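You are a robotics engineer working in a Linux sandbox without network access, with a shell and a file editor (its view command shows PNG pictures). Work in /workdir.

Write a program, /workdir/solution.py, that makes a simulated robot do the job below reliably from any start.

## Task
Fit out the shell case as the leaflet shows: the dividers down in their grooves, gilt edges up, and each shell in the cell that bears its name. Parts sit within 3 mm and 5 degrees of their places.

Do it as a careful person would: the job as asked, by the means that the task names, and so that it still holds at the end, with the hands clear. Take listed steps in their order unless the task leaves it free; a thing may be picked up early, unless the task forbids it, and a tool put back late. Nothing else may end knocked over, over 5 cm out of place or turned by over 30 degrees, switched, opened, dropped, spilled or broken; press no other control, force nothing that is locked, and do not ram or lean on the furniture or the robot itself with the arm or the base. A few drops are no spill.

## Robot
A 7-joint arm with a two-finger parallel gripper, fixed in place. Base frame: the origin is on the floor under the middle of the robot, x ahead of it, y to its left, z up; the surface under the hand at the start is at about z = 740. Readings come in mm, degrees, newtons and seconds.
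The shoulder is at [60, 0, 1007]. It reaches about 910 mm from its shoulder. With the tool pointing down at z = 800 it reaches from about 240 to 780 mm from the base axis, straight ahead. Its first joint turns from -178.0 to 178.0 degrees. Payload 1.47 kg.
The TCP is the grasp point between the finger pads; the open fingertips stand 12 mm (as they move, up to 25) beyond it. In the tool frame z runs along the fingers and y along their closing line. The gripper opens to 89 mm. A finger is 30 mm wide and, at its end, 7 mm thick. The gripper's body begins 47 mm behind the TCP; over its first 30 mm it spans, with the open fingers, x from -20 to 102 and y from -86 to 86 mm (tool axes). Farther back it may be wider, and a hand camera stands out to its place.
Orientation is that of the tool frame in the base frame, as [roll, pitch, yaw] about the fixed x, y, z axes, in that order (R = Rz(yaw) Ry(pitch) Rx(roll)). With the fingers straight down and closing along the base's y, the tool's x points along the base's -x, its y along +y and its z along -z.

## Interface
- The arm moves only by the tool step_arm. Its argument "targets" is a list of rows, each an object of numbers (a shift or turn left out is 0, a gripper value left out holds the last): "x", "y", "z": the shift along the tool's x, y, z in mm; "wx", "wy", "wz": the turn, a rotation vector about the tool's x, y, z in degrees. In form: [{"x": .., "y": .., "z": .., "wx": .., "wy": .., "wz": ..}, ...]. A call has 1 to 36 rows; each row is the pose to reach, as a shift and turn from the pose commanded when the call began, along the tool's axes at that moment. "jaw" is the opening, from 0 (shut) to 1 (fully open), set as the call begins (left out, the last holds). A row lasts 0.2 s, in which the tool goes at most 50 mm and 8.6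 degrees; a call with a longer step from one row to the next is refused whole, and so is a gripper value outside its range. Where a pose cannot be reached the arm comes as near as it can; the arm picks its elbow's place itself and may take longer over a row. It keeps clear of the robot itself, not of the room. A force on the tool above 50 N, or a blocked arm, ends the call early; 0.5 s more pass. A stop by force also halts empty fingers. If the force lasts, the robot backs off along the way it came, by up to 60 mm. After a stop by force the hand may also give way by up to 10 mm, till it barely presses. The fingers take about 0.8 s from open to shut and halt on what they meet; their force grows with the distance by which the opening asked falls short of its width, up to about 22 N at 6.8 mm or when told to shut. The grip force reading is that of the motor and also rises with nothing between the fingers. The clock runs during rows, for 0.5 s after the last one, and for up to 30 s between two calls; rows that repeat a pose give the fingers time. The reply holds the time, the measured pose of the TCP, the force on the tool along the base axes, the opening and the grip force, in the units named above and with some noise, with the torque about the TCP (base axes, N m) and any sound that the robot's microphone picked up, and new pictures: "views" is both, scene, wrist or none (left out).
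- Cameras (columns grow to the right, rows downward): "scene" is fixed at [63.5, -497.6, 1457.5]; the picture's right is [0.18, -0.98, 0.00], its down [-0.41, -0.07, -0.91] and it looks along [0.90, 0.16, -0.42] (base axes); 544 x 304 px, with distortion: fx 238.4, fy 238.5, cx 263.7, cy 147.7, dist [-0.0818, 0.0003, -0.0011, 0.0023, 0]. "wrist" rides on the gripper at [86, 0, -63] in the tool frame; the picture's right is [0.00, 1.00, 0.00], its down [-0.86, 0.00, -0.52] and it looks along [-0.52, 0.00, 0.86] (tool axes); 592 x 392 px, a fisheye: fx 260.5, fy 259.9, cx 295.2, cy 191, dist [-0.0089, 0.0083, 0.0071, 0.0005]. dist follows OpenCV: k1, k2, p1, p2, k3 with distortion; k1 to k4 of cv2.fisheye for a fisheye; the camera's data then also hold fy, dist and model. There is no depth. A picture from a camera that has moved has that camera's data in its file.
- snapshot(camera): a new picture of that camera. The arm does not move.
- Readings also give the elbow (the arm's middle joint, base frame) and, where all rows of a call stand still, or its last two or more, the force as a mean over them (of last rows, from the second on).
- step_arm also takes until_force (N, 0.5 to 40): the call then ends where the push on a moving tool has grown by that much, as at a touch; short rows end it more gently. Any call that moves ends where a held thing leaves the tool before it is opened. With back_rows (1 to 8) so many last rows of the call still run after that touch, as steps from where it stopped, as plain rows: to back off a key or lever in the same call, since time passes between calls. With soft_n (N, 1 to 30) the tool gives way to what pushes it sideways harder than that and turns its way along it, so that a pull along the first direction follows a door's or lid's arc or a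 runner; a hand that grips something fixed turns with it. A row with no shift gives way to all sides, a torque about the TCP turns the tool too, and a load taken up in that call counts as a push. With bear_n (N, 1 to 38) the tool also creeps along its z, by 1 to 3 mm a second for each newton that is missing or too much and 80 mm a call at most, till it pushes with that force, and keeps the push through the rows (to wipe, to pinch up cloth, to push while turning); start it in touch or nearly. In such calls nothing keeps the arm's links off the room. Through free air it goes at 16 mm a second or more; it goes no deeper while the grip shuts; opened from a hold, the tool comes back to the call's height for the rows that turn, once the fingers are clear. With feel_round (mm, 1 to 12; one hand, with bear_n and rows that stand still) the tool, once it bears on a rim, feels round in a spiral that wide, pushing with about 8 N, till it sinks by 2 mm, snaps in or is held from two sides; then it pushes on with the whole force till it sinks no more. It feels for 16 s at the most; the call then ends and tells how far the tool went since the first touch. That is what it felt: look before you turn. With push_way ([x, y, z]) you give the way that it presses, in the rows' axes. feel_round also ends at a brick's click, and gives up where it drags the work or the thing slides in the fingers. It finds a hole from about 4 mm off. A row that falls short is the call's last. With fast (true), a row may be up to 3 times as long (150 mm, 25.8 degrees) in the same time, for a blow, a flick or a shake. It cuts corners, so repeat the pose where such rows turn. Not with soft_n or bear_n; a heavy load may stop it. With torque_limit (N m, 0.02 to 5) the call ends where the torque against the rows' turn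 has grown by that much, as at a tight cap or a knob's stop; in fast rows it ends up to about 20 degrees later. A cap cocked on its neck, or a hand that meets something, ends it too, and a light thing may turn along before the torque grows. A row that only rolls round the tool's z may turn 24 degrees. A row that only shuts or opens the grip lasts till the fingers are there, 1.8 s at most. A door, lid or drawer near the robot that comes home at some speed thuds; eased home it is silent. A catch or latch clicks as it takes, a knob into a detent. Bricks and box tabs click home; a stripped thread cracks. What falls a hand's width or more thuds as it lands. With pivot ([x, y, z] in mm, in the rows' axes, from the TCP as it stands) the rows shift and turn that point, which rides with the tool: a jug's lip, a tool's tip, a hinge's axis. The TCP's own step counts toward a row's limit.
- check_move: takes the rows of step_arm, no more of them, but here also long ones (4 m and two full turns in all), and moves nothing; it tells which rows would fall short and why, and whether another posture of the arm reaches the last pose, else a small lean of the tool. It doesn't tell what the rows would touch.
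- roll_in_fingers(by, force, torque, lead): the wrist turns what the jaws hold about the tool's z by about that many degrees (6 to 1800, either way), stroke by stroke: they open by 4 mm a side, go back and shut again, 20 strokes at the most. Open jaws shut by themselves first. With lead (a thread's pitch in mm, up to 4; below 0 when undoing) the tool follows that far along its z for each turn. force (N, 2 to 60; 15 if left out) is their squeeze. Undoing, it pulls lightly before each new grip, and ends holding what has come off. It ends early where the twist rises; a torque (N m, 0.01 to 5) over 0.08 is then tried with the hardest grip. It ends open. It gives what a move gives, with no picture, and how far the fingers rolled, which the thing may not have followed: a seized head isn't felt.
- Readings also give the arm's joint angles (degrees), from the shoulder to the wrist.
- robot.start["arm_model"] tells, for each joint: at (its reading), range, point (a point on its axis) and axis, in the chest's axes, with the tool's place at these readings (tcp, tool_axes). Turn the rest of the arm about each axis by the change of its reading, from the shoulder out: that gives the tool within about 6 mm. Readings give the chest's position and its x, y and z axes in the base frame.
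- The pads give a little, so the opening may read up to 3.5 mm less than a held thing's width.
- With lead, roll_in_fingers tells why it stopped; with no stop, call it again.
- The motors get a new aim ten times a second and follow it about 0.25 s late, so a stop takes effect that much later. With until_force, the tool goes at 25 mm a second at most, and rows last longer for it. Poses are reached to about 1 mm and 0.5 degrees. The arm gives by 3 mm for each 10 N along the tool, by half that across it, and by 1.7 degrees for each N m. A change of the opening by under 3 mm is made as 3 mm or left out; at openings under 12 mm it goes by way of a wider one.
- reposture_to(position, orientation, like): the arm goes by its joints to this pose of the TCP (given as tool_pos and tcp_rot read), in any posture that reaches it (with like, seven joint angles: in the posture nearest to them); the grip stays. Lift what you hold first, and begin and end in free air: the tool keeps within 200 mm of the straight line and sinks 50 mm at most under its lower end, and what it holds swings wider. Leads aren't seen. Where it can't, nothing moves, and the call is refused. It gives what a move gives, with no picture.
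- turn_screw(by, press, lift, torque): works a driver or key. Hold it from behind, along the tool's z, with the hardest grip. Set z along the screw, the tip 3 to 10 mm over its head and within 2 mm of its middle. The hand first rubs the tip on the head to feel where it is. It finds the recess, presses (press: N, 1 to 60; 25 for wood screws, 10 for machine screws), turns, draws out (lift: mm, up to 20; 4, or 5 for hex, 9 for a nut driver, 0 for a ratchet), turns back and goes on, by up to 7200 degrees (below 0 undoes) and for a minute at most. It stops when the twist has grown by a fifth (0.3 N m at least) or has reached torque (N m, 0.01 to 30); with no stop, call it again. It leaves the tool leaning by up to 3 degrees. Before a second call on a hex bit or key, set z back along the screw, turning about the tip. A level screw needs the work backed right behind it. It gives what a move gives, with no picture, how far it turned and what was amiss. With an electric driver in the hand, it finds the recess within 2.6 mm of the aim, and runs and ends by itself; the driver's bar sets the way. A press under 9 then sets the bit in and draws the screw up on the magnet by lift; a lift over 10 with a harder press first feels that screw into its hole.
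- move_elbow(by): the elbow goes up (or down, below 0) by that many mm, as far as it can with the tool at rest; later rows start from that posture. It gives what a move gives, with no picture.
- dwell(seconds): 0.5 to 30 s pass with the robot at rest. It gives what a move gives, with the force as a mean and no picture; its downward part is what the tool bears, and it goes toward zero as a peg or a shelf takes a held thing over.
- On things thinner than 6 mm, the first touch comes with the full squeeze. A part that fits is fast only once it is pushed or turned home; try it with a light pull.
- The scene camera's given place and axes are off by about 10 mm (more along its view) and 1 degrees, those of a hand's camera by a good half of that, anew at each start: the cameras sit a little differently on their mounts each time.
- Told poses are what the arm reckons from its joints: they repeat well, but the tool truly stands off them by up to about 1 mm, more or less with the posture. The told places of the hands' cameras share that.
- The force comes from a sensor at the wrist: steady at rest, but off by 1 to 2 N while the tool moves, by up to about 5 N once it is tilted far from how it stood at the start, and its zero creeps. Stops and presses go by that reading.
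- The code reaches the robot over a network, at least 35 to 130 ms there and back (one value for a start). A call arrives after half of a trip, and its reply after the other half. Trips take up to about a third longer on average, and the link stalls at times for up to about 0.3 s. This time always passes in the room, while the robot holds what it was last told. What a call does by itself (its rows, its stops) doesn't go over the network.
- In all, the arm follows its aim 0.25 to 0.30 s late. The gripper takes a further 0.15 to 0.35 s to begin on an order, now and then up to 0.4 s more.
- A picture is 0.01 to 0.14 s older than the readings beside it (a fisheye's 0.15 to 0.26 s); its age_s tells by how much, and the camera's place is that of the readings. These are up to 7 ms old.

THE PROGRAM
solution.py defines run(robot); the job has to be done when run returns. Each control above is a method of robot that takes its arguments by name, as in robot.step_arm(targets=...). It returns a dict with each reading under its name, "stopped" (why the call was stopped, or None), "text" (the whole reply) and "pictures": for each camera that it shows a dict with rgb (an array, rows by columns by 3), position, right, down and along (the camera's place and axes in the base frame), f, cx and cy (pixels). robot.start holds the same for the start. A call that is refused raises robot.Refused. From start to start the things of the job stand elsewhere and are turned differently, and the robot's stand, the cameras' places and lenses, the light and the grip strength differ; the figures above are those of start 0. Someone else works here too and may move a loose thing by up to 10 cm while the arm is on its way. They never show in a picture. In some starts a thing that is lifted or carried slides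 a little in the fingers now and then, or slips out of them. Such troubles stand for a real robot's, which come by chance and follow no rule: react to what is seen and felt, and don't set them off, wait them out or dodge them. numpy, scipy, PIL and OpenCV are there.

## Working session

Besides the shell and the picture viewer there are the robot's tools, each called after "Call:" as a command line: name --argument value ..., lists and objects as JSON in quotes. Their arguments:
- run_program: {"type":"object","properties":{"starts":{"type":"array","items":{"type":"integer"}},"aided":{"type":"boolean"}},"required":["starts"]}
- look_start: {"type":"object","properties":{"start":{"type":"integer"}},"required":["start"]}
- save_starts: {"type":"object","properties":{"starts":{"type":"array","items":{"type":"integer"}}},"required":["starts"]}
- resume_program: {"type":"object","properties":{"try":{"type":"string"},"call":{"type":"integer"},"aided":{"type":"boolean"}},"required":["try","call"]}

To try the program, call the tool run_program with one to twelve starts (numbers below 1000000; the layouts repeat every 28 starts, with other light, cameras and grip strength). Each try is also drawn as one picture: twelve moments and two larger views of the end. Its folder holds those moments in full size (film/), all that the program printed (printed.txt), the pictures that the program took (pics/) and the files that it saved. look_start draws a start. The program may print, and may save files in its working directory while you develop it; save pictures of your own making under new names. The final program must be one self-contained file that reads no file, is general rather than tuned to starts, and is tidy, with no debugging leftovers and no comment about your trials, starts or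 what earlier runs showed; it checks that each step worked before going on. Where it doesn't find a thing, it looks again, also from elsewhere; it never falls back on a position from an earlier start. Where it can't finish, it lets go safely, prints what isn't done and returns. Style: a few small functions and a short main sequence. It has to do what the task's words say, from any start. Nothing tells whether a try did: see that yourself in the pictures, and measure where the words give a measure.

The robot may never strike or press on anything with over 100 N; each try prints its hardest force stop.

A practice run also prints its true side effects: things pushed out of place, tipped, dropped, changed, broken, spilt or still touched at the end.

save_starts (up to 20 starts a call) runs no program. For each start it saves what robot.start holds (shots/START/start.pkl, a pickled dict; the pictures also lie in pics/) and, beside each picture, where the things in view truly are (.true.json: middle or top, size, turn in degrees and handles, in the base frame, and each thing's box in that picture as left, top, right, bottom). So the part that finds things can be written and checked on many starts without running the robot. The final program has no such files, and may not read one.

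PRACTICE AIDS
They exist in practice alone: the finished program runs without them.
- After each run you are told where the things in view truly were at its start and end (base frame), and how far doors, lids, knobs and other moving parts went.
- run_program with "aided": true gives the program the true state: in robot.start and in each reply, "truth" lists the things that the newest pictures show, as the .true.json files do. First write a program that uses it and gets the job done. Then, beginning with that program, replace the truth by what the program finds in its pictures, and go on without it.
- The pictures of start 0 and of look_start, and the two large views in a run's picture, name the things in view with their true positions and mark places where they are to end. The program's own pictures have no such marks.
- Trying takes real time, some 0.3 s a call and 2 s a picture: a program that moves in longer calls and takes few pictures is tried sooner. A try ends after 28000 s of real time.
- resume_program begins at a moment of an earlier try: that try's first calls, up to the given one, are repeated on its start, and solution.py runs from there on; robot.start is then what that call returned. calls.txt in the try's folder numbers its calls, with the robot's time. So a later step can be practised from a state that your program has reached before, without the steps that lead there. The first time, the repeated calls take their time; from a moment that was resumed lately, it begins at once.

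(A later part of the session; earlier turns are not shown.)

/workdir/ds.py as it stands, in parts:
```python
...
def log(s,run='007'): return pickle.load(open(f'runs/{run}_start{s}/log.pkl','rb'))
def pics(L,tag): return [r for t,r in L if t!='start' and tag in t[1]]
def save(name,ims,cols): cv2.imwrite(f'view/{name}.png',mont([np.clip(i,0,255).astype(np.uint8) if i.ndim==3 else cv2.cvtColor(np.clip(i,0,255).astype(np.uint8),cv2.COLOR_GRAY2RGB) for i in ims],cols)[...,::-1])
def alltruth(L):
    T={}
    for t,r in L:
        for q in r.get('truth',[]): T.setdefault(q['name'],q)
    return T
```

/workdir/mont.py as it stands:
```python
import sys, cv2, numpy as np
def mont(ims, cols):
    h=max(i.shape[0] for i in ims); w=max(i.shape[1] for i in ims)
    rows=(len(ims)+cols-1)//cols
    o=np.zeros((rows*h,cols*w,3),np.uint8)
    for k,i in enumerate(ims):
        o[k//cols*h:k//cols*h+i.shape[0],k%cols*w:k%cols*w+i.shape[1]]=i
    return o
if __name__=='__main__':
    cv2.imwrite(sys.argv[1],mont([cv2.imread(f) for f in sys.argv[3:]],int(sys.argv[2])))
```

View /workdir/view/a.png

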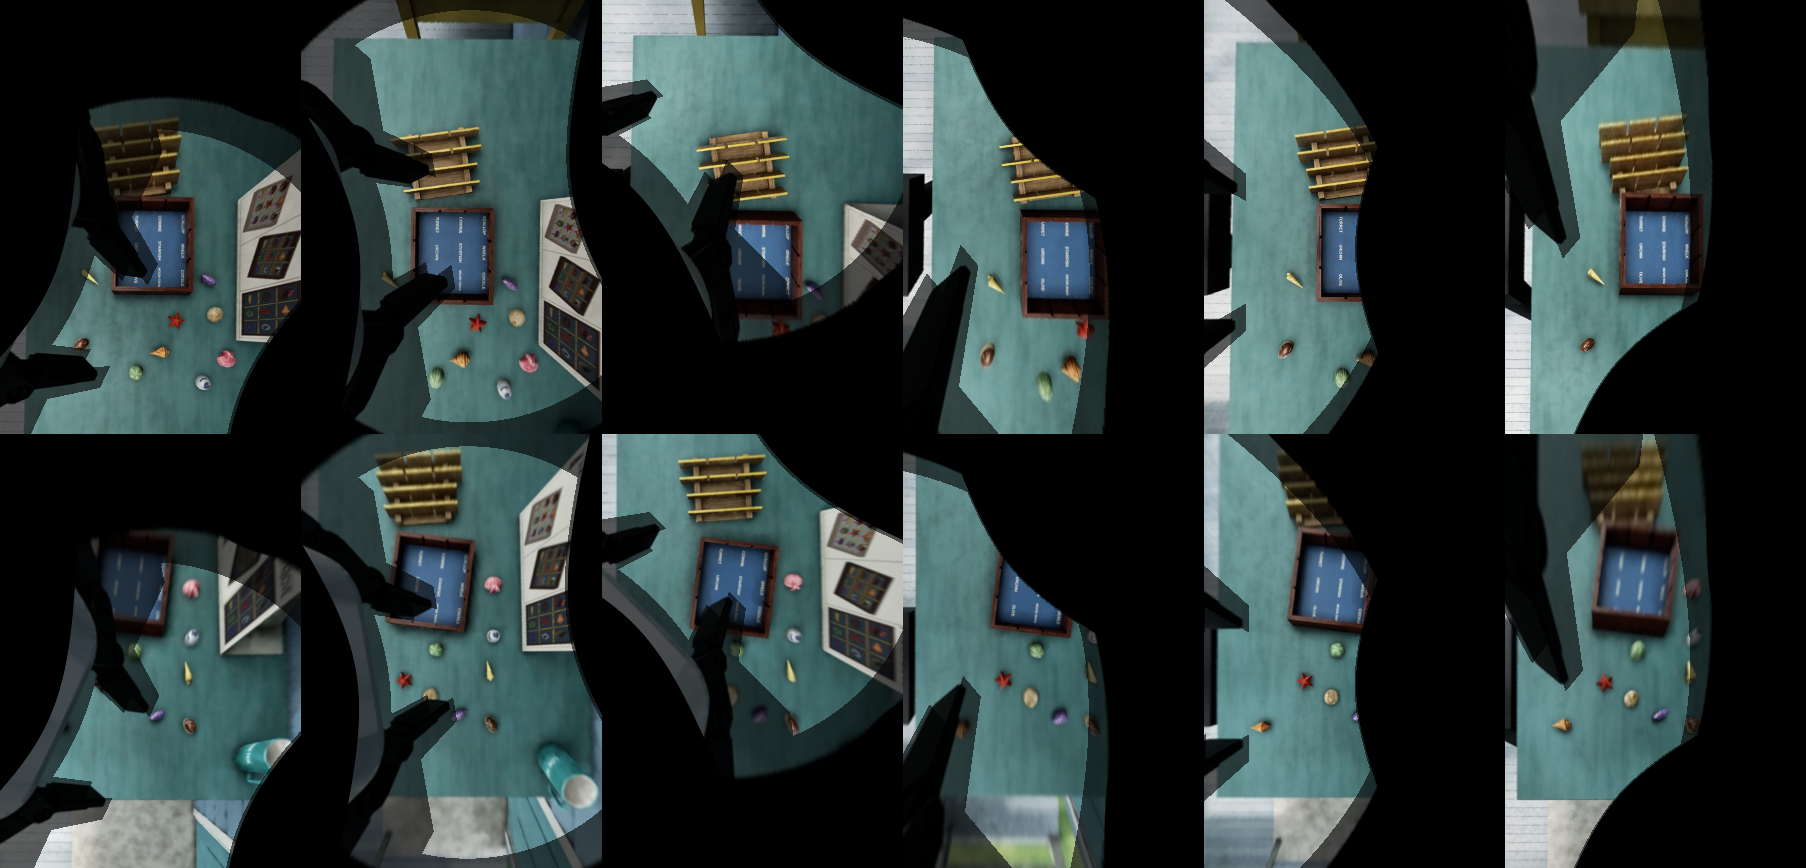

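```bash
cd /workdir && ls -la . src runs | head -100 && cat src/a_core.py
```

```text
.:
total 80
drwxr-xr-x  8 agent agent  4096 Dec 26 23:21 .
drwxr-xr-x 22 root  root   4096 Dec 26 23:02 ..
-rw-r--r--  1 agent agent  2133 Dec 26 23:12 ba0.py
-rw-r--r--  1 agent agent  1472 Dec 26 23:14 cam0.py
-rw-r--r--  1 agent agent   581 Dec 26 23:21 ds.py
-rw-r--r--  1 agent agent  2263 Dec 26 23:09 explib.py
-rw-r--r--  1 agent agent  2400 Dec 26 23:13 geo0.py
-rw-r--r--  1 agent agent   425 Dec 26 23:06 mont.py
-rw-r--r--  1 agent agent   745 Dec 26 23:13 mount0.pkl
drwxr-xr-x  2 agent agent  4096 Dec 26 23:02 pics
drwxr-xr-x 18 agent agent  4096 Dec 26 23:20 runs
drwxr-xr-x 30 agent agent  4096 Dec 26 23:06 shots
-rw-r--r--  1 agent agent 12088 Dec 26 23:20 solution.py
drwxr-xr-x  2 agent agent  4096 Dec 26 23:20 src
drwxr-xr-x  3 agent agent  4096 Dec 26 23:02 start0
-rw-r--r--  1 agent agent   929 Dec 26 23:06 tr.py
drwxr-xr-x  2 agent agent  4096 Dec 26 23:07 view

runs:
total 72
drwxr-xr-x 18 agent agent 4096 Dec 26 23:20 .
drwxr-xr-x  8 agent agent 4096 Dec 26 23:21 ..
drwxr-xr-x  3 agent agent 4096 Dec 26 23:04 002_start1
drwxr-xr-x  4 agent agent 4096 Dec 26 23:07 004_start0
drwxr-xr-x  4 agent agent 4096 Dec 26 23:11 005_start0
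drwxr-xr-x  4 agent agent 4096 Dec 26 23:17 006_start0
drwxr-xr-x  4 agent agent 4096 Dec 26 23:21 007_start1
drwxr-xr-x  4 agent agent 4096 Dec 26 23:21 007_start13
drwxr-xr-x  4 agent agent 4096 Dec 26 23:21 007_start15
drwxr-xr-x  4 agent agent 4096 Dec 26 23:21 007_start17
drwxr-xr-x  4 agent agent 4096 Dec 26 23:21 007_start2
drwxr-xr-x  4 agent agent 4096 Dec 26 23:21 007_start25
drwxr-xr-x  4 agent agent 4096 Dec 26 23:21 007_start27
drwxr-xr-x  4 agent agent 4096 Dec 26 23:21 007_start3
drwxr-xr-x  4 agent agent 4096 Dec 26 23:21 007_start4
drwxr-xr-x  4 agent agent 4096 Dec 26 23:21 007_start5
drwxr-xr-x  4 agent agent 4096 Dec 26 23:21 007_start7
drwxr-xr-x  4 agent agent 4096 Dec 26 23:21 007_start9

src:
total 28
drwxr-xr-x 2 agent agent 4096 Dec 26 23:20 .
drwxr-xr-x 8 agent agent 4096 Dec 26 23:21 ..
-rw-r--r-- 1 agent agent 9187 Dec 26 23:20 a_core.py
-rw-r--r-- 1 agent agent 1479 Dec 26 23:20 dev.py
-rw-r--r-- 1 agent agent 1422 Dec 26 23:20 x_collect.py
"""Fit out the shell case: long dividers, short dividers, then the nine shells.

Lengths are in mm and angles in degrees. A pose is [x, y, z, yaw, pitch, roll]; for the tool,
yaw is the heading of its camera side, and pitch and roll lean the fingers ahead and to the left.
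"""
import itertools

import cv2
import numpy as np
from scipy import ndimage, optimize
from scipy.spatial.transform import Rotation

TABLE = 740.0
SHOULDER = np.array([60.0, 0.0, 1007.0])
FULL_GAP = 89.0
UP = np.array([0.0, 0.0, 1.0, 0.0, 0.0, 0.0])


class Trouble(Exception):
    """A step did not work as planned."""


# ---------------------------------------------------------------- geometry

def wrap(angle, period=360.0):
    return (angle + period / 2) % period - period / 2


def heading(angle):
    return np.array([np.cos(np.radians(angle)), np.sin(np.radians(angle))])


def bearing(vector):
    return np.degrees(np.arctan2(vector[1], vector[0]))


def azimuth(point):
    return bearing(point[:2] - SHOULDER[:2])


def distance(a, b):
    return np.hypot(a[0] - b[0], a[1] - b[1])


def unit(vectors):
    return vectors / np.linalg.norm(vectors, axis=-1, keepdims=True)


def pose_of(x, y, z, yaw=0.0, pitch=0.0, roll=0.0):
    return np.array([x, y, z, yaw, pitch, roll], float)


def axes(pose):
    return Rotation.from_euler("ZYX", [pose[3], -pose[4], pose[5]], degrees=True).as_matrix()


def tool_axes(pose):
    return axes(pose) * [1, -1, -1]


def to_world(pose, points):
    return np.asarray(points) @ axes(pose).T + pose[:3]


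def to_local(pose, points):
    return (np.asarray(points) - pose[:3]) @ axes(pose)


def compose(a, b):
    """The pose b, given in the frame a, as a pose in the frame that a is given in."""
    yaw, pitch, roll = Rotation.from_matrix(axes(a) @ axes(b)).as_euler("ZYX", degrees=True)
    near = a[3] + b[3]
    return pose_of(*to_world(a, b[:3]), near + wrap(yaw - near), -pitch, roll)


def inverse(pose):
    yaw, pitch, roll = Rotation.from_matrix(axes(pose).T).as_euler("ZYX", degrees=True)
    return pose_of(*to_local(pose, np.zeros(3)), wrap(yaw + pose[3]) - pose[3], -pitch, roll)


def moved(pose, ahead=0.0, left=0.0, up=0.0, turn=0.0):
    """The pose shifted level along and across its heading, raised and turned."""
    shift = ahead * heading(pose[3]) + left * heading(pose[3] + 90)
    return pose + pose_of(*shift, up, turn)


def unwound(pose):
    """The same tool pose, with the yaw that keeps the last joint nearest to its middle."""
    return pose + pose_of(0, 0, 0, azimuth(pose) + wrap(pose[3] - azimuth(pose)) - pose[3])


def tip_length(gap):
    """How far the fingertips stand beyond the TCP; they swing on links of 55 mm."""
    return np.sqrt(55.0 ** 2 - ((gap - 18) / 2) ** 2) - 29.7


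def reachable(pose):
    """Whether the arm takes this tool pose, elbow up and clear of its limits."""
    frame = tool_axes(pose)
    fingers = frame[:, 2]
    flange = pose[:3] - 247 * fingers - SHOULDER
    forearm = unit(flange)
    for _ in range(4):
        offset = unit(forearm - (forearm @ fingers) * fingers)
        wrist = flange - 76 * offset
        span, out = np.linalg.norm(wrist), np.hypot(*wrist[:2])
        bend = np.arccos(np.clip((span ** 2 + 351.2 ** 2 - 297.7 ** 2) / (702.4 * span), -1, 1))
        slope = np.arctan2(wrist[2], out) - bend - np.radians(12.7)
        forearm = np.r_[wrist[:2] / out * np.cos(slope), np.sin(slope)]
    near = azimuth(pose) - pose[3]
    last_joint = near + wrap(-bearing(offset @ frame) - near)
    return (span < 642 and out > 115 and abs(last_joint) < 162
            and forearm @ fingers < np.cos(np.radians(14)) and offset @ flange > 0)


# ---------------------------------------------------------------- pictures

class View:
    """A picture of the hand camera; mount is the camera's shift and turn from its told place."""

    def __init__(self, reply, mount):
        self.data = reply["pictures"]["wrist"]
        self.rgb = self.data["rgb"].astype(np.float32)
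        self.tool, self.gap = measured_pose(reply), reply["finger_gap"]
        told = np.array([self.data[key] for key in ("right", "down", "along")]).T
        self.told = Rotation.from_matrix(told).as_matrix()
        self.remount(mount)

    def remount(self, mount):
        self.position = self.data["position"] + self.told @ mount[:3]
        self.frame = self.told @ Rotation.from_rotvec(mount[3:], degrees=True).as_matrix()
        return self

    def project(self, points):
        local = (points - self.position) @ self.frame
        radius = np.hypot(local[..., 0], local[..., 1]) + 1e-9
        angle = np.arctan2(radius, local[..., 2])
        scale = angle * np.polyval([*self.data["dist"][::-1], 1], angle ** 2) / radius
        focal, middle = [self.data["f"], self.data["fy"]], [self.data["cx"], self.data["cy"]]
        return local[..., :2] * scale[..., None] * focal + middle

    def sees(self, points):
        """Which points lie inside the picture and not behind the hand."""
        pixels = self.project(points)
        height, width = self.rgb.shape[:2]
        inside = (pixels[..., 1] > 3) & (pixels[..., 1] < height - 45)
        inside &= np.hypot(pixels[..., 0] - width / 2, pixels[..., 1] - height / 2) < 0.47 * width
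        eye = to_local(self.tool, self.position)
        ray = to_local(self.tool, points) - eye
        for front in (17.0, -17.0):
            hit = eye + ray * ((front - eye[0]) / np.minimum(ray[..., :1], -1e-6))
            side, above_tip = np.abs(hit[..., 1]) - self.gap / 2, hit[..., 2] + tip_length(self.gap)
            inside &= ~((above_tip > -3) & (side > -5) & (side < np.where(above_tip > 36, 60, 16)))
        return inside

    def colours(self, points):
        return sample(self.rgb, self.project(points))


def sample(image, pixels):
    pixels = pixels.astype(np.float32)
    return cv2.remap(image, pixels[..., 0], pixels[..., 1], cv2.INTER_LINEAR)


def grid(pose, half_x, half_y, step):
    """A raster of points in the pose's plane; columns run along its x, rows along its y."""
    x, y = np.meshgrid(np.arange(-half_x, half_x + step / 2, step),
                       np.arange(-half_y, half_y + step / 2, step))
    return to_world(pose, np.dstack([x, y, 0 * x]))


# ---------------------------------------------------------------- the arm

def measured_pose(reply):
    frame = Rotation.from_euler("xyz", reply["tcp_rot"], degrees=True).as_matrix() * [1, -1, -1]
    yaw, pitch, roll = Rotation.from_matrix(frame).as_euler("ZYX", degrees=True)
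    near = azimuth(np.array(reply["tool_pos"])) - reply["joint angles"][6]
    return pose_of(*reply["tool_pos"], near + wrap(yaw - near), -pitch, roll)


class Arm:
    """Moves the tool to poses in the base frame; aim is the pose last commanded."""

    def __init__(self, robot):
        self.robot, self.reply = robot, robot.start
        self.aim = self.pose
        self.mount = np.zeros(6)

    @property
    def pose(self):
        return measured_pose(self.reply)

    @property
    def gap(self):
        return self.reply["finger_gap"]

    def follow(self, poses, **options):
        """Run the poses as the rows of one call. True if the call was stopped early."""
        frame = tool_axes(self.aim)
        rows = []
        for pose in poses:
            turn = Rotation.from_matrix(frame.T @ tool_axes(pose)).as_rotvec(degrees=True)
            values = np.r_[(pose[:3] - self.aim[:3]) @ frame, turn].tolist()
            rows.append(dict(zip(("x", "y", "z", "wx", "wy", "wz"), values)))
        self.reply = self.robot.step_arm(targets=rows, **options)
        self.aim = np.array(poses[-1], float)
        error = np.abs(self.pose - self.aim)
        if self.reply["stopped"] or error[:3].max() > 6 or error[3:].max() > 3:
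            self.aim = self.pose
            return True
        return False

    def slide(self, goal, step=40.0, **options):
        """Go straight to the goal, by at most step a row. True if stopped on the way."""
        change = goal - self.aim
        count = max(np.linalg.norm(change[:3]) / step, np.abs(change[3:]).sum() / 8, 1)
        poses = np.linspace(self.aim, goal, int(np.ceil(count)) + 1)[1:]
        return any(self.follow(poses[i:i + 20], **options) for i in range(0, len(poses), 20))

    def go(self, goal, step=40.0):
        if self.slide(goal, step):
            raise Trouble(f"the arm stopped on its way: {self.reply['stopped']}")

    def travel(self, goal, height):
        """Rise to the height, cross over while well inside the reach, and go on to the goal."""
        ends = [np.r_[p[:2], max(p[2], height), p[3:]] for p in (self.aim, goal)]
        inner = [p - pose_of(*max(distance(p, SHOULDER) - 600, 0) * heading(azimuth(p)), 0)
                 for p in ends]
        direct = all(map(reachable, np.linspace(*ends, 9)))
        for pose in (ends[0], *([] if direct else inner), ends[1], goal):
            if np.abs(pose - self.aim).max() > 0.05:
                self.go(pose)

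    def open_to(self, gap):
        self.follow([self.aim] * 2, jaw=float(np.clip(gap / FULL_GAP, 0, 1)))

    def look(self):
        self.follow([self.aim] * 2, views="wrist")
        return View(self.reply, self.mount)
```

```bash
cd /workdir && cat src/dev.py && cat src/x_collect.py && cat ds.py && cat tr.py
```

```text
# ---- development hooks
import pickle, traceback
LOG = []
KNOWN={'stopped','text','t','tool_pos','tcp_rot','force','ft_torque','finger_gap','grip_force','joint angles','elbow','chest position','chest axes','pictures','truth','mean force',"joints allow a turn about the tool's z of",'arm_model'}
class Spy:
    def __init__(s, robot):
        s._r = robot; s.start = robot.start; s.Refused = robot.Refused; s.n = 0; s.out = open('calls_log.txt', 'w')
        LOG.append(('start', robot.start))
    def __getattr__(s, name):
        f = getattr(s._r, name)
        def g(**kw):
            r = f(**kw); s.n += 1
            st = [x.name for x in traceback.extract_stack()[:-1] if x.name not in ('follow', 'g', 'go', 'slide')]
            st = st[st.index('_run') + 1:] if '_run' in st else st[-3:]
            if 'tool_pos' in r:
                print(s.n, r['t'], '>'.join(st[-3:]), np.round(measured_pose(r), 1).tolist(), 'F', r['force'], r['ft_torque'], 'g', r['finger_gap'], r['grip_force'], 'j', [round(j) for j in r['joint angles']], {k: v for k, v in kw.items() if k not in ('targets', 'views')}, (r['stopped'] or '')[:60], [(k[:40], str(v)[:90]) for k, v in r.items() if k not in KNOWN and not k.startswith('stopped')] or '', file=s.out, flush=True)
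            if r.get('pictures'): LOG.append(((s.n, st), r))
            return r
        return g
_run = run
def run(robot):
    try:
        _run(Spy(robot))
    finally:
        pickle.dump(LOG, open('log.pkl', 'wb'))
def over(arm, target, height, yaws=(0,30,-30,60,-60,90,-90,120,-120), pitches=(10,20,0,30,38)):
    for dy in yaws:
        for pitch in pitches:
            p=pose_of(*target[:2],TABLE+height,azimuth(target)+dy,pitch)
            p[:3]-=axes(p)@[86,0,63]
            p=moved(p,max(0,15-1.5*pitch))
            if reachable(p) and p[2]>805: return p
def run(robot):
    arm=Arm(robot); T=robot.start['truth']
    def survey(p): arm.travel(p,900); arm.look()
    def case(p): arm.travel(p,830); arm.look()
    def rack(p): arm.travel(p,830); arm.look()
    def shell(p): arm.travel(p,830); arm.look()
    for az,r,z,pitch in ((-25,540,990,33),(10,540,990,33),(45,540,990,33),(40,400,980,0),(0,400,980,0),(-40,400,980,0)):
        survey(pose_of(*(SHOULDER[:2]+r*heading(az)),z,az,pitch))
    c=np.array([t['centre'] for t in T if t['name']=='shell case'][0])
    for dy,z,b in ((0,930,-10),(-120,900,10),(-120,830,25),(0,830,25),(120,830,25),(120,900,10)):
        case(moved(pose_of(*c[:2],z,azimuth(c)+dy),-b))
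    D=np.array([t['centre'] for t in T if t['name'].endswith('divider')]).mean(0)
    rack(over(arm,D,230,pitches=(25,30,35,20)))
    S=sorted([t for t in T if 'small' in t['name']],key=lambda t:-azimuth(np.array(t['centre'])))
    for t in S:
        q=np.array(t['centre'])
        p=over(arm,q,165)
        if p is None: p=over(arm,q,190)
        if p is None: print('no view',t); continue
        shell(p)
import pickle,glob,numpy as np,cv2
from mont import mont
STARTS=[1,2,3,4,5,7,9,13,15,17,25,27]
def log(s,run='007'): return pickle.load(open(f'runs/{run}_start{s}/log.pkl','rb'))
def pics(L,tag): return [r for t,r in L if t!='start' and tag in t[1]]
def save(name,ims,cols): cv2.imwrite(f'view/{name}.png',mont([np.clip(i,0,255).astype(np.uint8) if i.ndim==3 else cv2.cvtColor(np.clip(i,0,255).astype(np.uint8),cv2.COLOR_GRAY2RGB) for i in ims],cols)[...,::-1])
def alltruth(L):
    T={}
    for t,r in L:
        for q in r.get('truth',[]): T.setdefault(q['name'],q)
    return T
import json,pickle,numpy as np
def truth(s):
    out={}
    for c in ('wrist','scene'):
        for t in json.load(open(f'shots/{s}/pics/000_{c}.true.json'))['things']:
            out[(t['name'],tuple(t['centre']))]=t
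    return list(out.values())
if __name__=='__main__':
  sizes={}
  for s in range(28):
    T=truth(s); d=pickle.load(open(f'shots/{s}/start.pkl','rb'))
    print(s,d['tool_pos'],d['tcp_rot'],len(T),[ (t['name'][:13],t['centre'],t['yaw']) for t in T if t['name'] in('shell case','divider block')])
    for t in T: sizes.setdefault(t['name'],set()).add(tuple(t['size'])+tuple(t['foot_top_z']))
    P=np.array([t['centre'] for t in T if 'small' in t['name']])
    D=np.linalg.norm(P[:,None,:2]-P[None,:,:2],axis=2)+np.eye(len(P))*999
    print('    shells',P.min(0)[:2],P.max(0)[:2],'r',r.min().round(),r.max().round(),'mind',D.min().round())
  for k,v in sizes.items(): print(k,v)
```

```bash
cd /workdir && cat > /tmp/v.py <<'E'
exec(open('src/a_core.py').read())
from ds import *
L=log(1)
ims=[r['pictures']['wrist']['rgb'] for r in pics(L,'survey')]+[r['pictures']['wrist']['rgb'] for r in pics(L,'case')[:2]]+[r['pictures']['wrist']['rgb'] for r in pics(L,'rack')]
save('a',ims,3)
for k,v in alltruth(L).items(): print(k,v)
E
PYTHONPATH=. python3 /tmp/v.py; cat mont.py; cat geo0.py; cat ba0.py
```

```text
import sys, cv2, numpy as np
def mont(ims, cols):
    h=max(i.shape[0] for i in ims); w=max(i.shape[1] for i in ims)
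    rows=(len(ims)+cols-1)//cols
    o=np.zeros((rows*h,cols*w,3),np.uint8)
    for k,i in enumerate(ims):
        o[k//cols*h:k//cols*h+i.shape[0],k%cols*w:k%cols*w+i.shape[1]]=i
    return o
if __name__=='__main__':
    cv2.imwrite(sys.argv[1],mont([cv2.imread(f) for f in sys.argv[3:]],int(sys.argv[2])))
from cam0 import *
from scipy.ndimage import gaussian_filter1d as gf
L=pickle.load(open('runs/005_start0/log.pkl','rb'))
m,E=pickle.load(open('mount0.pkl','rb'))
V=[View(r['pictures']['wrist'],m) for t,r in L if t=='case']
for i,v in enumerate(V): v.pos=v.pos+E[i,:3]; v.R=Rot.from_rotvec(E[i,3:],degrees=True).as_matrix()@v.R
C=np.array([447,204.]);Y=93;a=np.radians(Y);Rz=np.array([[np.cos(a),-np.sin(a)],[np.sin(a),np.cos(a)]])
def edge(v,z,axis,at,span,ch,sign,w=3):
    t=np.arange(-w,w,.05); s=np.linspace(*span,30)
    T,S=np.meshgrid(t+at,s); P=np.stack([T,S] if axis==0 else [S,T],-1)@Rz.T+C
    q=v.project(np.dstack([P,0*T+z])).astype(np.float32)
    if q.min()<0 or q[...,1].max()>391: return np.nan
    im=v.rgb.astype(np.float32)@np.array(ch,np.float32)
    p=cv2.remap(im,q[...,0],q[...,1],cv2.INTER_LINEAR).mean(0); g=sign*gf(p,8,order=1)
    k=g.argmax()
    if g[k]<.25: return np.nan
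    return at+t[k]
np.set_printoptions(precision=2,suppress=True,linewidth=200)
for z in (771,772,773,774):
    print(z)
    X=np.array([[edge(v,z,0,-129,(-25,25),(1,-1,0),1),edge(v,z,0,129,(-25,25),(1,-1,0),-1),edge(v,z,1,-112,(-25,25),(1,-1,0),1),edge(v,z,1,112,(-25,25),(1,-1,0),-1)] for v in V])
    print(X[:,1]-X[:,0],(X[:,1]+X[:,0])/2);print(X[:,3]-X[:,2],(X[:,3]+X[:,2])/2)
print('floor')
X=np.array([[edge(v,746,0,-118,(-25,20),(-1,0,1),1),edge(v,746,0,118,(-25,20),(-1,0,1),-1),edge(v,746,1,-100,(-25,25),(-1,0,1),1),edge(v,746,1,100,(-25,25),(-1,0,1),-1)] for v in V]);print(X.T)
z=772.5
print('inner')
X=np.array([[edge(v,z,0,-118,(-25,20),(1,0,0),-1),edge(v,z,0,118,(-25,20),(1,0,0),1),edge(v,z,1,-100,(-25,25),(1,0,0),-1),edge(v,z,1,100,(-25,25),(1,0,0),1)] for v in V]);print(X.T)
for sx in(-1,1):
  for sy in(-1,1):
    lo=np.array([edge(v,z,1,sy*34.5-3.5,(sx*119.5,sx*122),(1,0,0),-1) for v in V]);hi=np.array([edge(v,z,1,sy*34.5+3.5,(sx*119.5,sx*122),(1,0,0),1) for v in V]); d=np.array([edge(v,z,0,sx*123,(sy*34.5-1.5,sy*34.5+1.5),(1,0,0),sx) for v in V])
    print('long groove',sx,sy,np.nanmedian(hi-lo),np.nanmedian(hi+lo)/2,np.nanmedian(d))
    lo=np.array([edge(v,z,0,sx*40.5-3.5,(sy*101.5,sy*104),(1,0,0),-1) for v in V]);hi=np.array([edge(v,z,0,sx*40.5+3.5,(sy*101.5,sy*104),(1,0,0),1) for v in V]); d=np.array([edge(v,z,1,sy*105,(sx*40.5-1.5,sx*40.5+1.5),(1,0,0),sy) for v in V])
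    print('short groove',sx,sy,np.nanmedian(hi-lo),np.nanmedian(hi+lo)/2,np.nanmedian(d))
from cam0 import *
from mont import mont
from scipy.optimize import least_squares
L=pickle.load(open('runs/005_start0/log.pkl','rb'))
V=[View(r['pictures']['wrist']) for t,r in L if t=='case']
C=np.array([447,204.]);Y=93;a=np.radians(Y);Rz=np.array([[np.cos(a),-np.sin(a)],[np.sin(a),np.cos(a)]])
res=.25
def white(v): 
    g=v.rgb[...,0].astype(np.float32); return g-cv2.GaussianBlur(g,(0,0),6)
m=np.zeros(10); Z=746
cent=np.array([(x*80.,y*68+26.) for y in(1,0,-1) for x in(-1,0,1)])
for it in range(3):
    obs=[]
    for k,c in enumerate(cent):
      for dx in (-14,14):
        w=C+Rz@(c+[dx,0])
        t=V[0].set(m).plan(w,Y,Z,18,6,res,white(V[0]))
        for i,v in enumerate(V):
            S=10 if it==0 else 3
            p=v.set(m).plan(w,Y,Z,18+S,6+S,res,white(v))
            r=cv2.matchTemplate(p,t,cv2.TM_CCOEFF_NORMED); y,x=np.unravel_index(r.argmax(),r.shape)
            if r.max()<.85 or min(x,y)<1 or max(x,y)>r.shape[0]-2: continue
            sx=.5*(r[y,x-1]-r[y,x+1])/(r[y,x-1]+r[y,x+1]-2*r[y,x]); sy=.5*(r[y-1,x]-r[y+1,x])/(r[y-1,x]+r[y+1,x]-2*r[y,x])
            d=np.array([(x+sx)*res-S,-((y+sy)*res-S)])
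            obs.append((i,2*k+(dx>0),v.project(np.r_[w+Rz@d,Z])))
    P0=np.array([C+Rz@(c+[dx,0]) for c in cent for dx in(-14,14)])
    def f(x,mode):
        mm=x[:10].copy()
        if mode<1: mm[6:]=0
        P=np.c_[P0+x[11:47].reshape(-1,2),np.full(18,746.)]; E=x[47:].reshape(-1,6)
        out=[]
        for i,v in enumerate(V):
            v.set(mm); v.pos=v.pos+E[i,:3]; v.R=Rot.from_rotvec(E[i,3:],degrees=True).as_matrix()@v.R
        for i,k,q in obs: out+=list((V[i].project(P[k])-q)/.1)
        return np.r_[out,(E/(np.array([.3,.3,.3,.05,.05,.05]) if mode!=-1 else 1e-3)).ravel(),x[:10]*1e-3,x[11:47]*1e-3]
    for mode in ((0,) if it<2 else (-1,1,0)):
        s=least_squares(f,np.zeros(47+6*len(V)),args=(mode,),loss='soft_l1',x_scale='jac')
        print(mode,len(obs),'rms px',np.sqrt((s.fun[:2*len(obs)]**2).mean())*.1,s.x[:11].round(3))
    m=s.x[:10].copy(); m[6:]=0; Z=746
print(s.x[47:].reshape(-1,6).round(2))
pickle.dump((m,s.x[47:].reshape(-1,6)),open('mount0.pkl','wb'))Traceback (most recent call last):
  File "/tmp/v.py", line 1, in <module>
    exec(open('src/a_core.py').read())
    ~~~~^^^^^^^^^^^^^^^^^^^^^^^^^^^^^^
  File "<string>", line 8, in <module>
ModuleNotFoundError: No module named 'cv2'
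```

View /workdir/view/a.png

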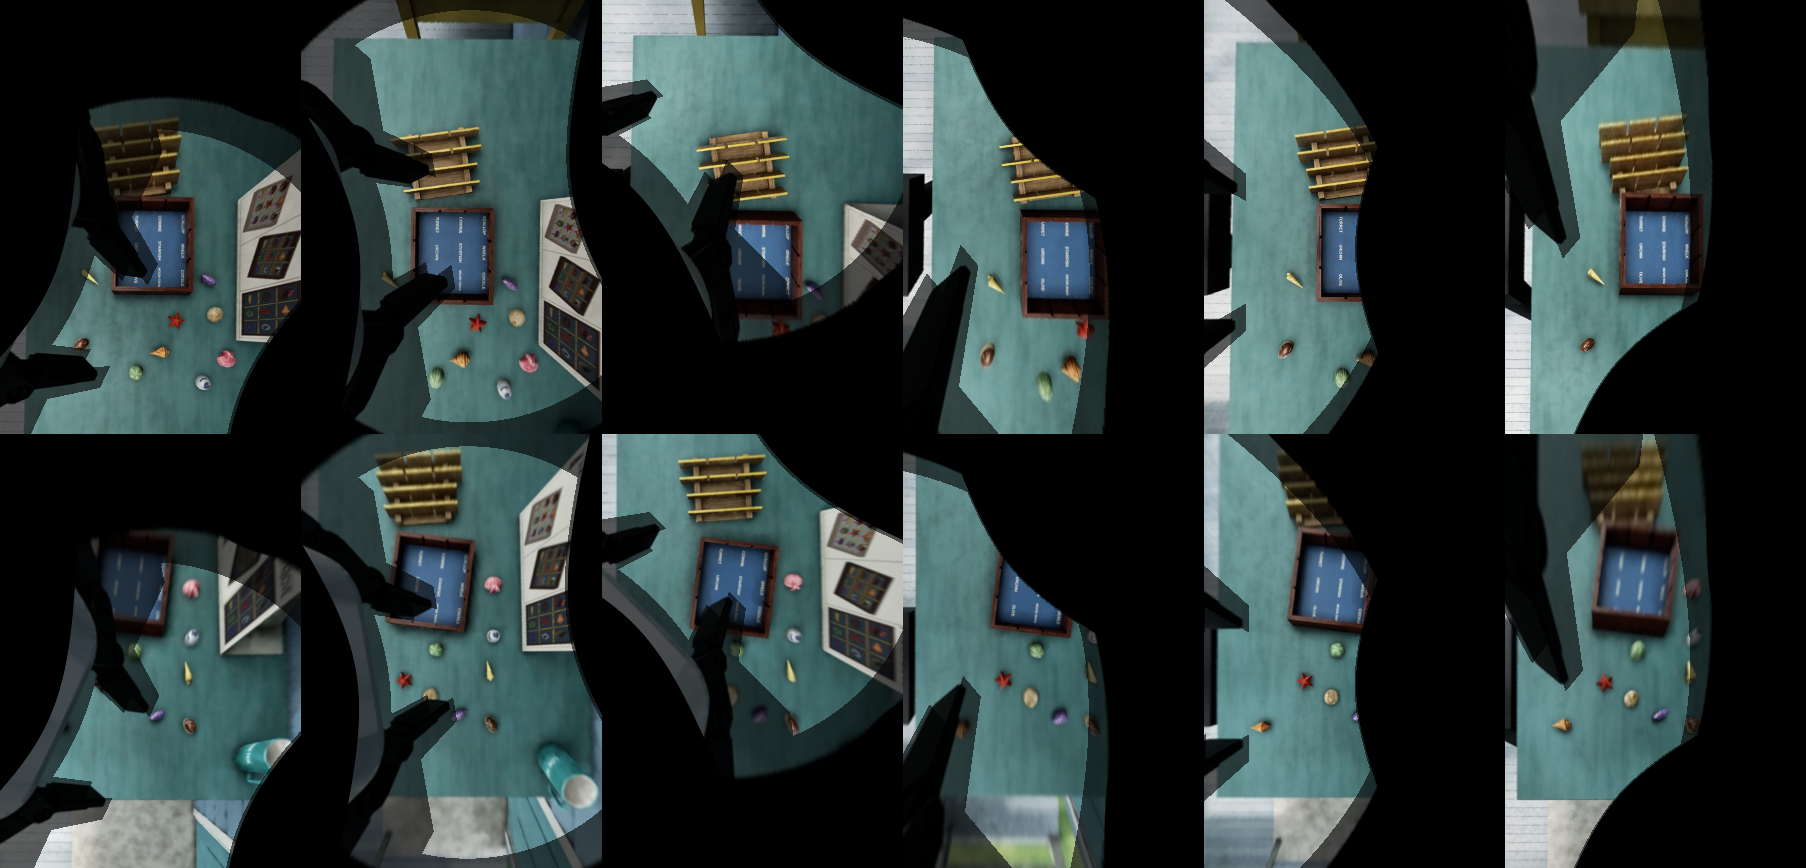

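View /workdir/start0/pics/000_scene.png

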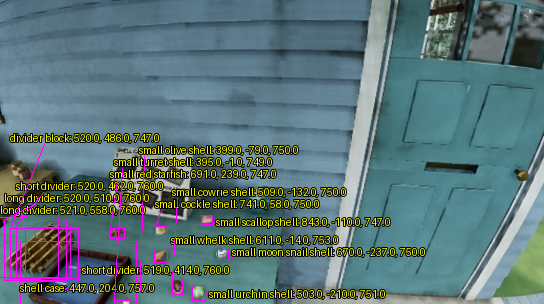

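```bash
cd /workdir && echo $PYTHONPATH; cp /tmp/v.py t.py; python3 t.py
```

```text
shell case {'name': 'shell case', 'centre': [568.0, 157.0, 757.0], 'size': [260.0, 224.0, 34.0], 'yaw': 173.0, 'tilt': 0, 'foot_top_z': [740.0, 774.0]}
long divider {'name': 'long divider', 'centre': [578.0, 493.0, 760.0], 'size': [245.0, 6.0, 28.0], 'yaw': 4.0, 'tilt': 0, 'foot_top_z': [746.0, 774.0]}
short divider {'name': 'short divider', 'centre': [586.0, 397.0, 760.0], 'size': [209.0, 6.0, 28.0], 'yaw': 4.0, 'tilt': 0, 'foot_top_z': [746.0, 774.0]}
small scallop shell {'name': 'small scallop shell', 'centre': [540.0, -251.0, 747.0], 'size': [55.0, 49.0, 15.0], 'yaw': -96.0, 'tilt': 0, 'foot_top_z': [740.0, 755.0]}
small whelk shell {'name': 'small whelk shell', 'centre': [715.0, -43.0, 753.0], 'size': [58.0, 28.0, 27.0], 'yaw': 41.0, 'tilt': 0, 'foot_top_z': [740.0, 767.0]}
small cockle shell {'name': 'small cockle shell', 'centre': [380.0, -157.0, 750.0], 'size': [44.0, 48.0, 19.0], 'yaw': -125.0, 'tilt': 0, 'foot_top_z': [740.0, 759.0]}
small cowrie shell {'name': 'small cowrie shell', 'centre': [316.0, -18.0, 750.0], 'size': [49.0, 32.0, 20.0], 'yaw': 74.0, 'tilt': 0, 'foot_top_z': [740.0, 760.0]}
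small red starfish {'name': 'small red starfish', 'centre': [756.0, 55.0, 747.0], 'size': [52.0, 54.0, 14.0], 'yaw': 7.0, 'tilt': 0, 'foot_top_z': [740.0, 754.0]}
small moon snail shell {'name': 'small moon snail shell', 'centre': [637.0, -19.0, 750.0], 'size': [40.0, 40.0, 21.0], 'yaw': 155.0, 'tilt': 0, 'foot_top_z': [740.0, 761.0]}
small turret shell {'name': 'small turret shell', 'centre': [642.0, -120.0, 749.0], 'size': [64.0, 19.0, 18.0], 'yaw': 61.0, 'tilt': 0, 'foot_top_z': [740.0, 758.0]}
small urchin shell {'name': 'small urchin shell', 'centre': [319.0, 72.0, 751.0], 'size': [42.0, 42.0, 22.0], 'yaw': 147.0, 'tilt': 0, 'foot_top_z': [740.0, 762.0]}
small olive shell {'name': 'small olive shell', 'centre': [444.0, -80.0, 750.0], 'size': [51.0, 20.0, 20.0], 'yaw': -148.0, 'tilt': 0, 'foot_top_z': [740.0, 760.0]}
teal mug {'name': 'teal mug', 'centre': [894.0, -386.0, 786.0], 'size': [116.0, 79.0, 92.0], 'yaw': -110.0, 'tilt': 0, 'foot_top_z': [740.0, 832.0]}
shell case leaflet {'name': 'shell case leaflet', 'centre': [906.0, 158.0, 873.0], 'size': [420.0, 193.0, 265.0], 'yaw': -87.0, 'tilt': 0, 'foot_top_z': [740.0, 1005.0]}
divider block {'name': 'divider block', 'centre': [584.0, 421.0, 747.0], 'size': [170.0, 190.0, 15.0], 'yaw': 4.0, 'tilt': 0, 'foot_top_z': [740.0, 755.0]}
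```

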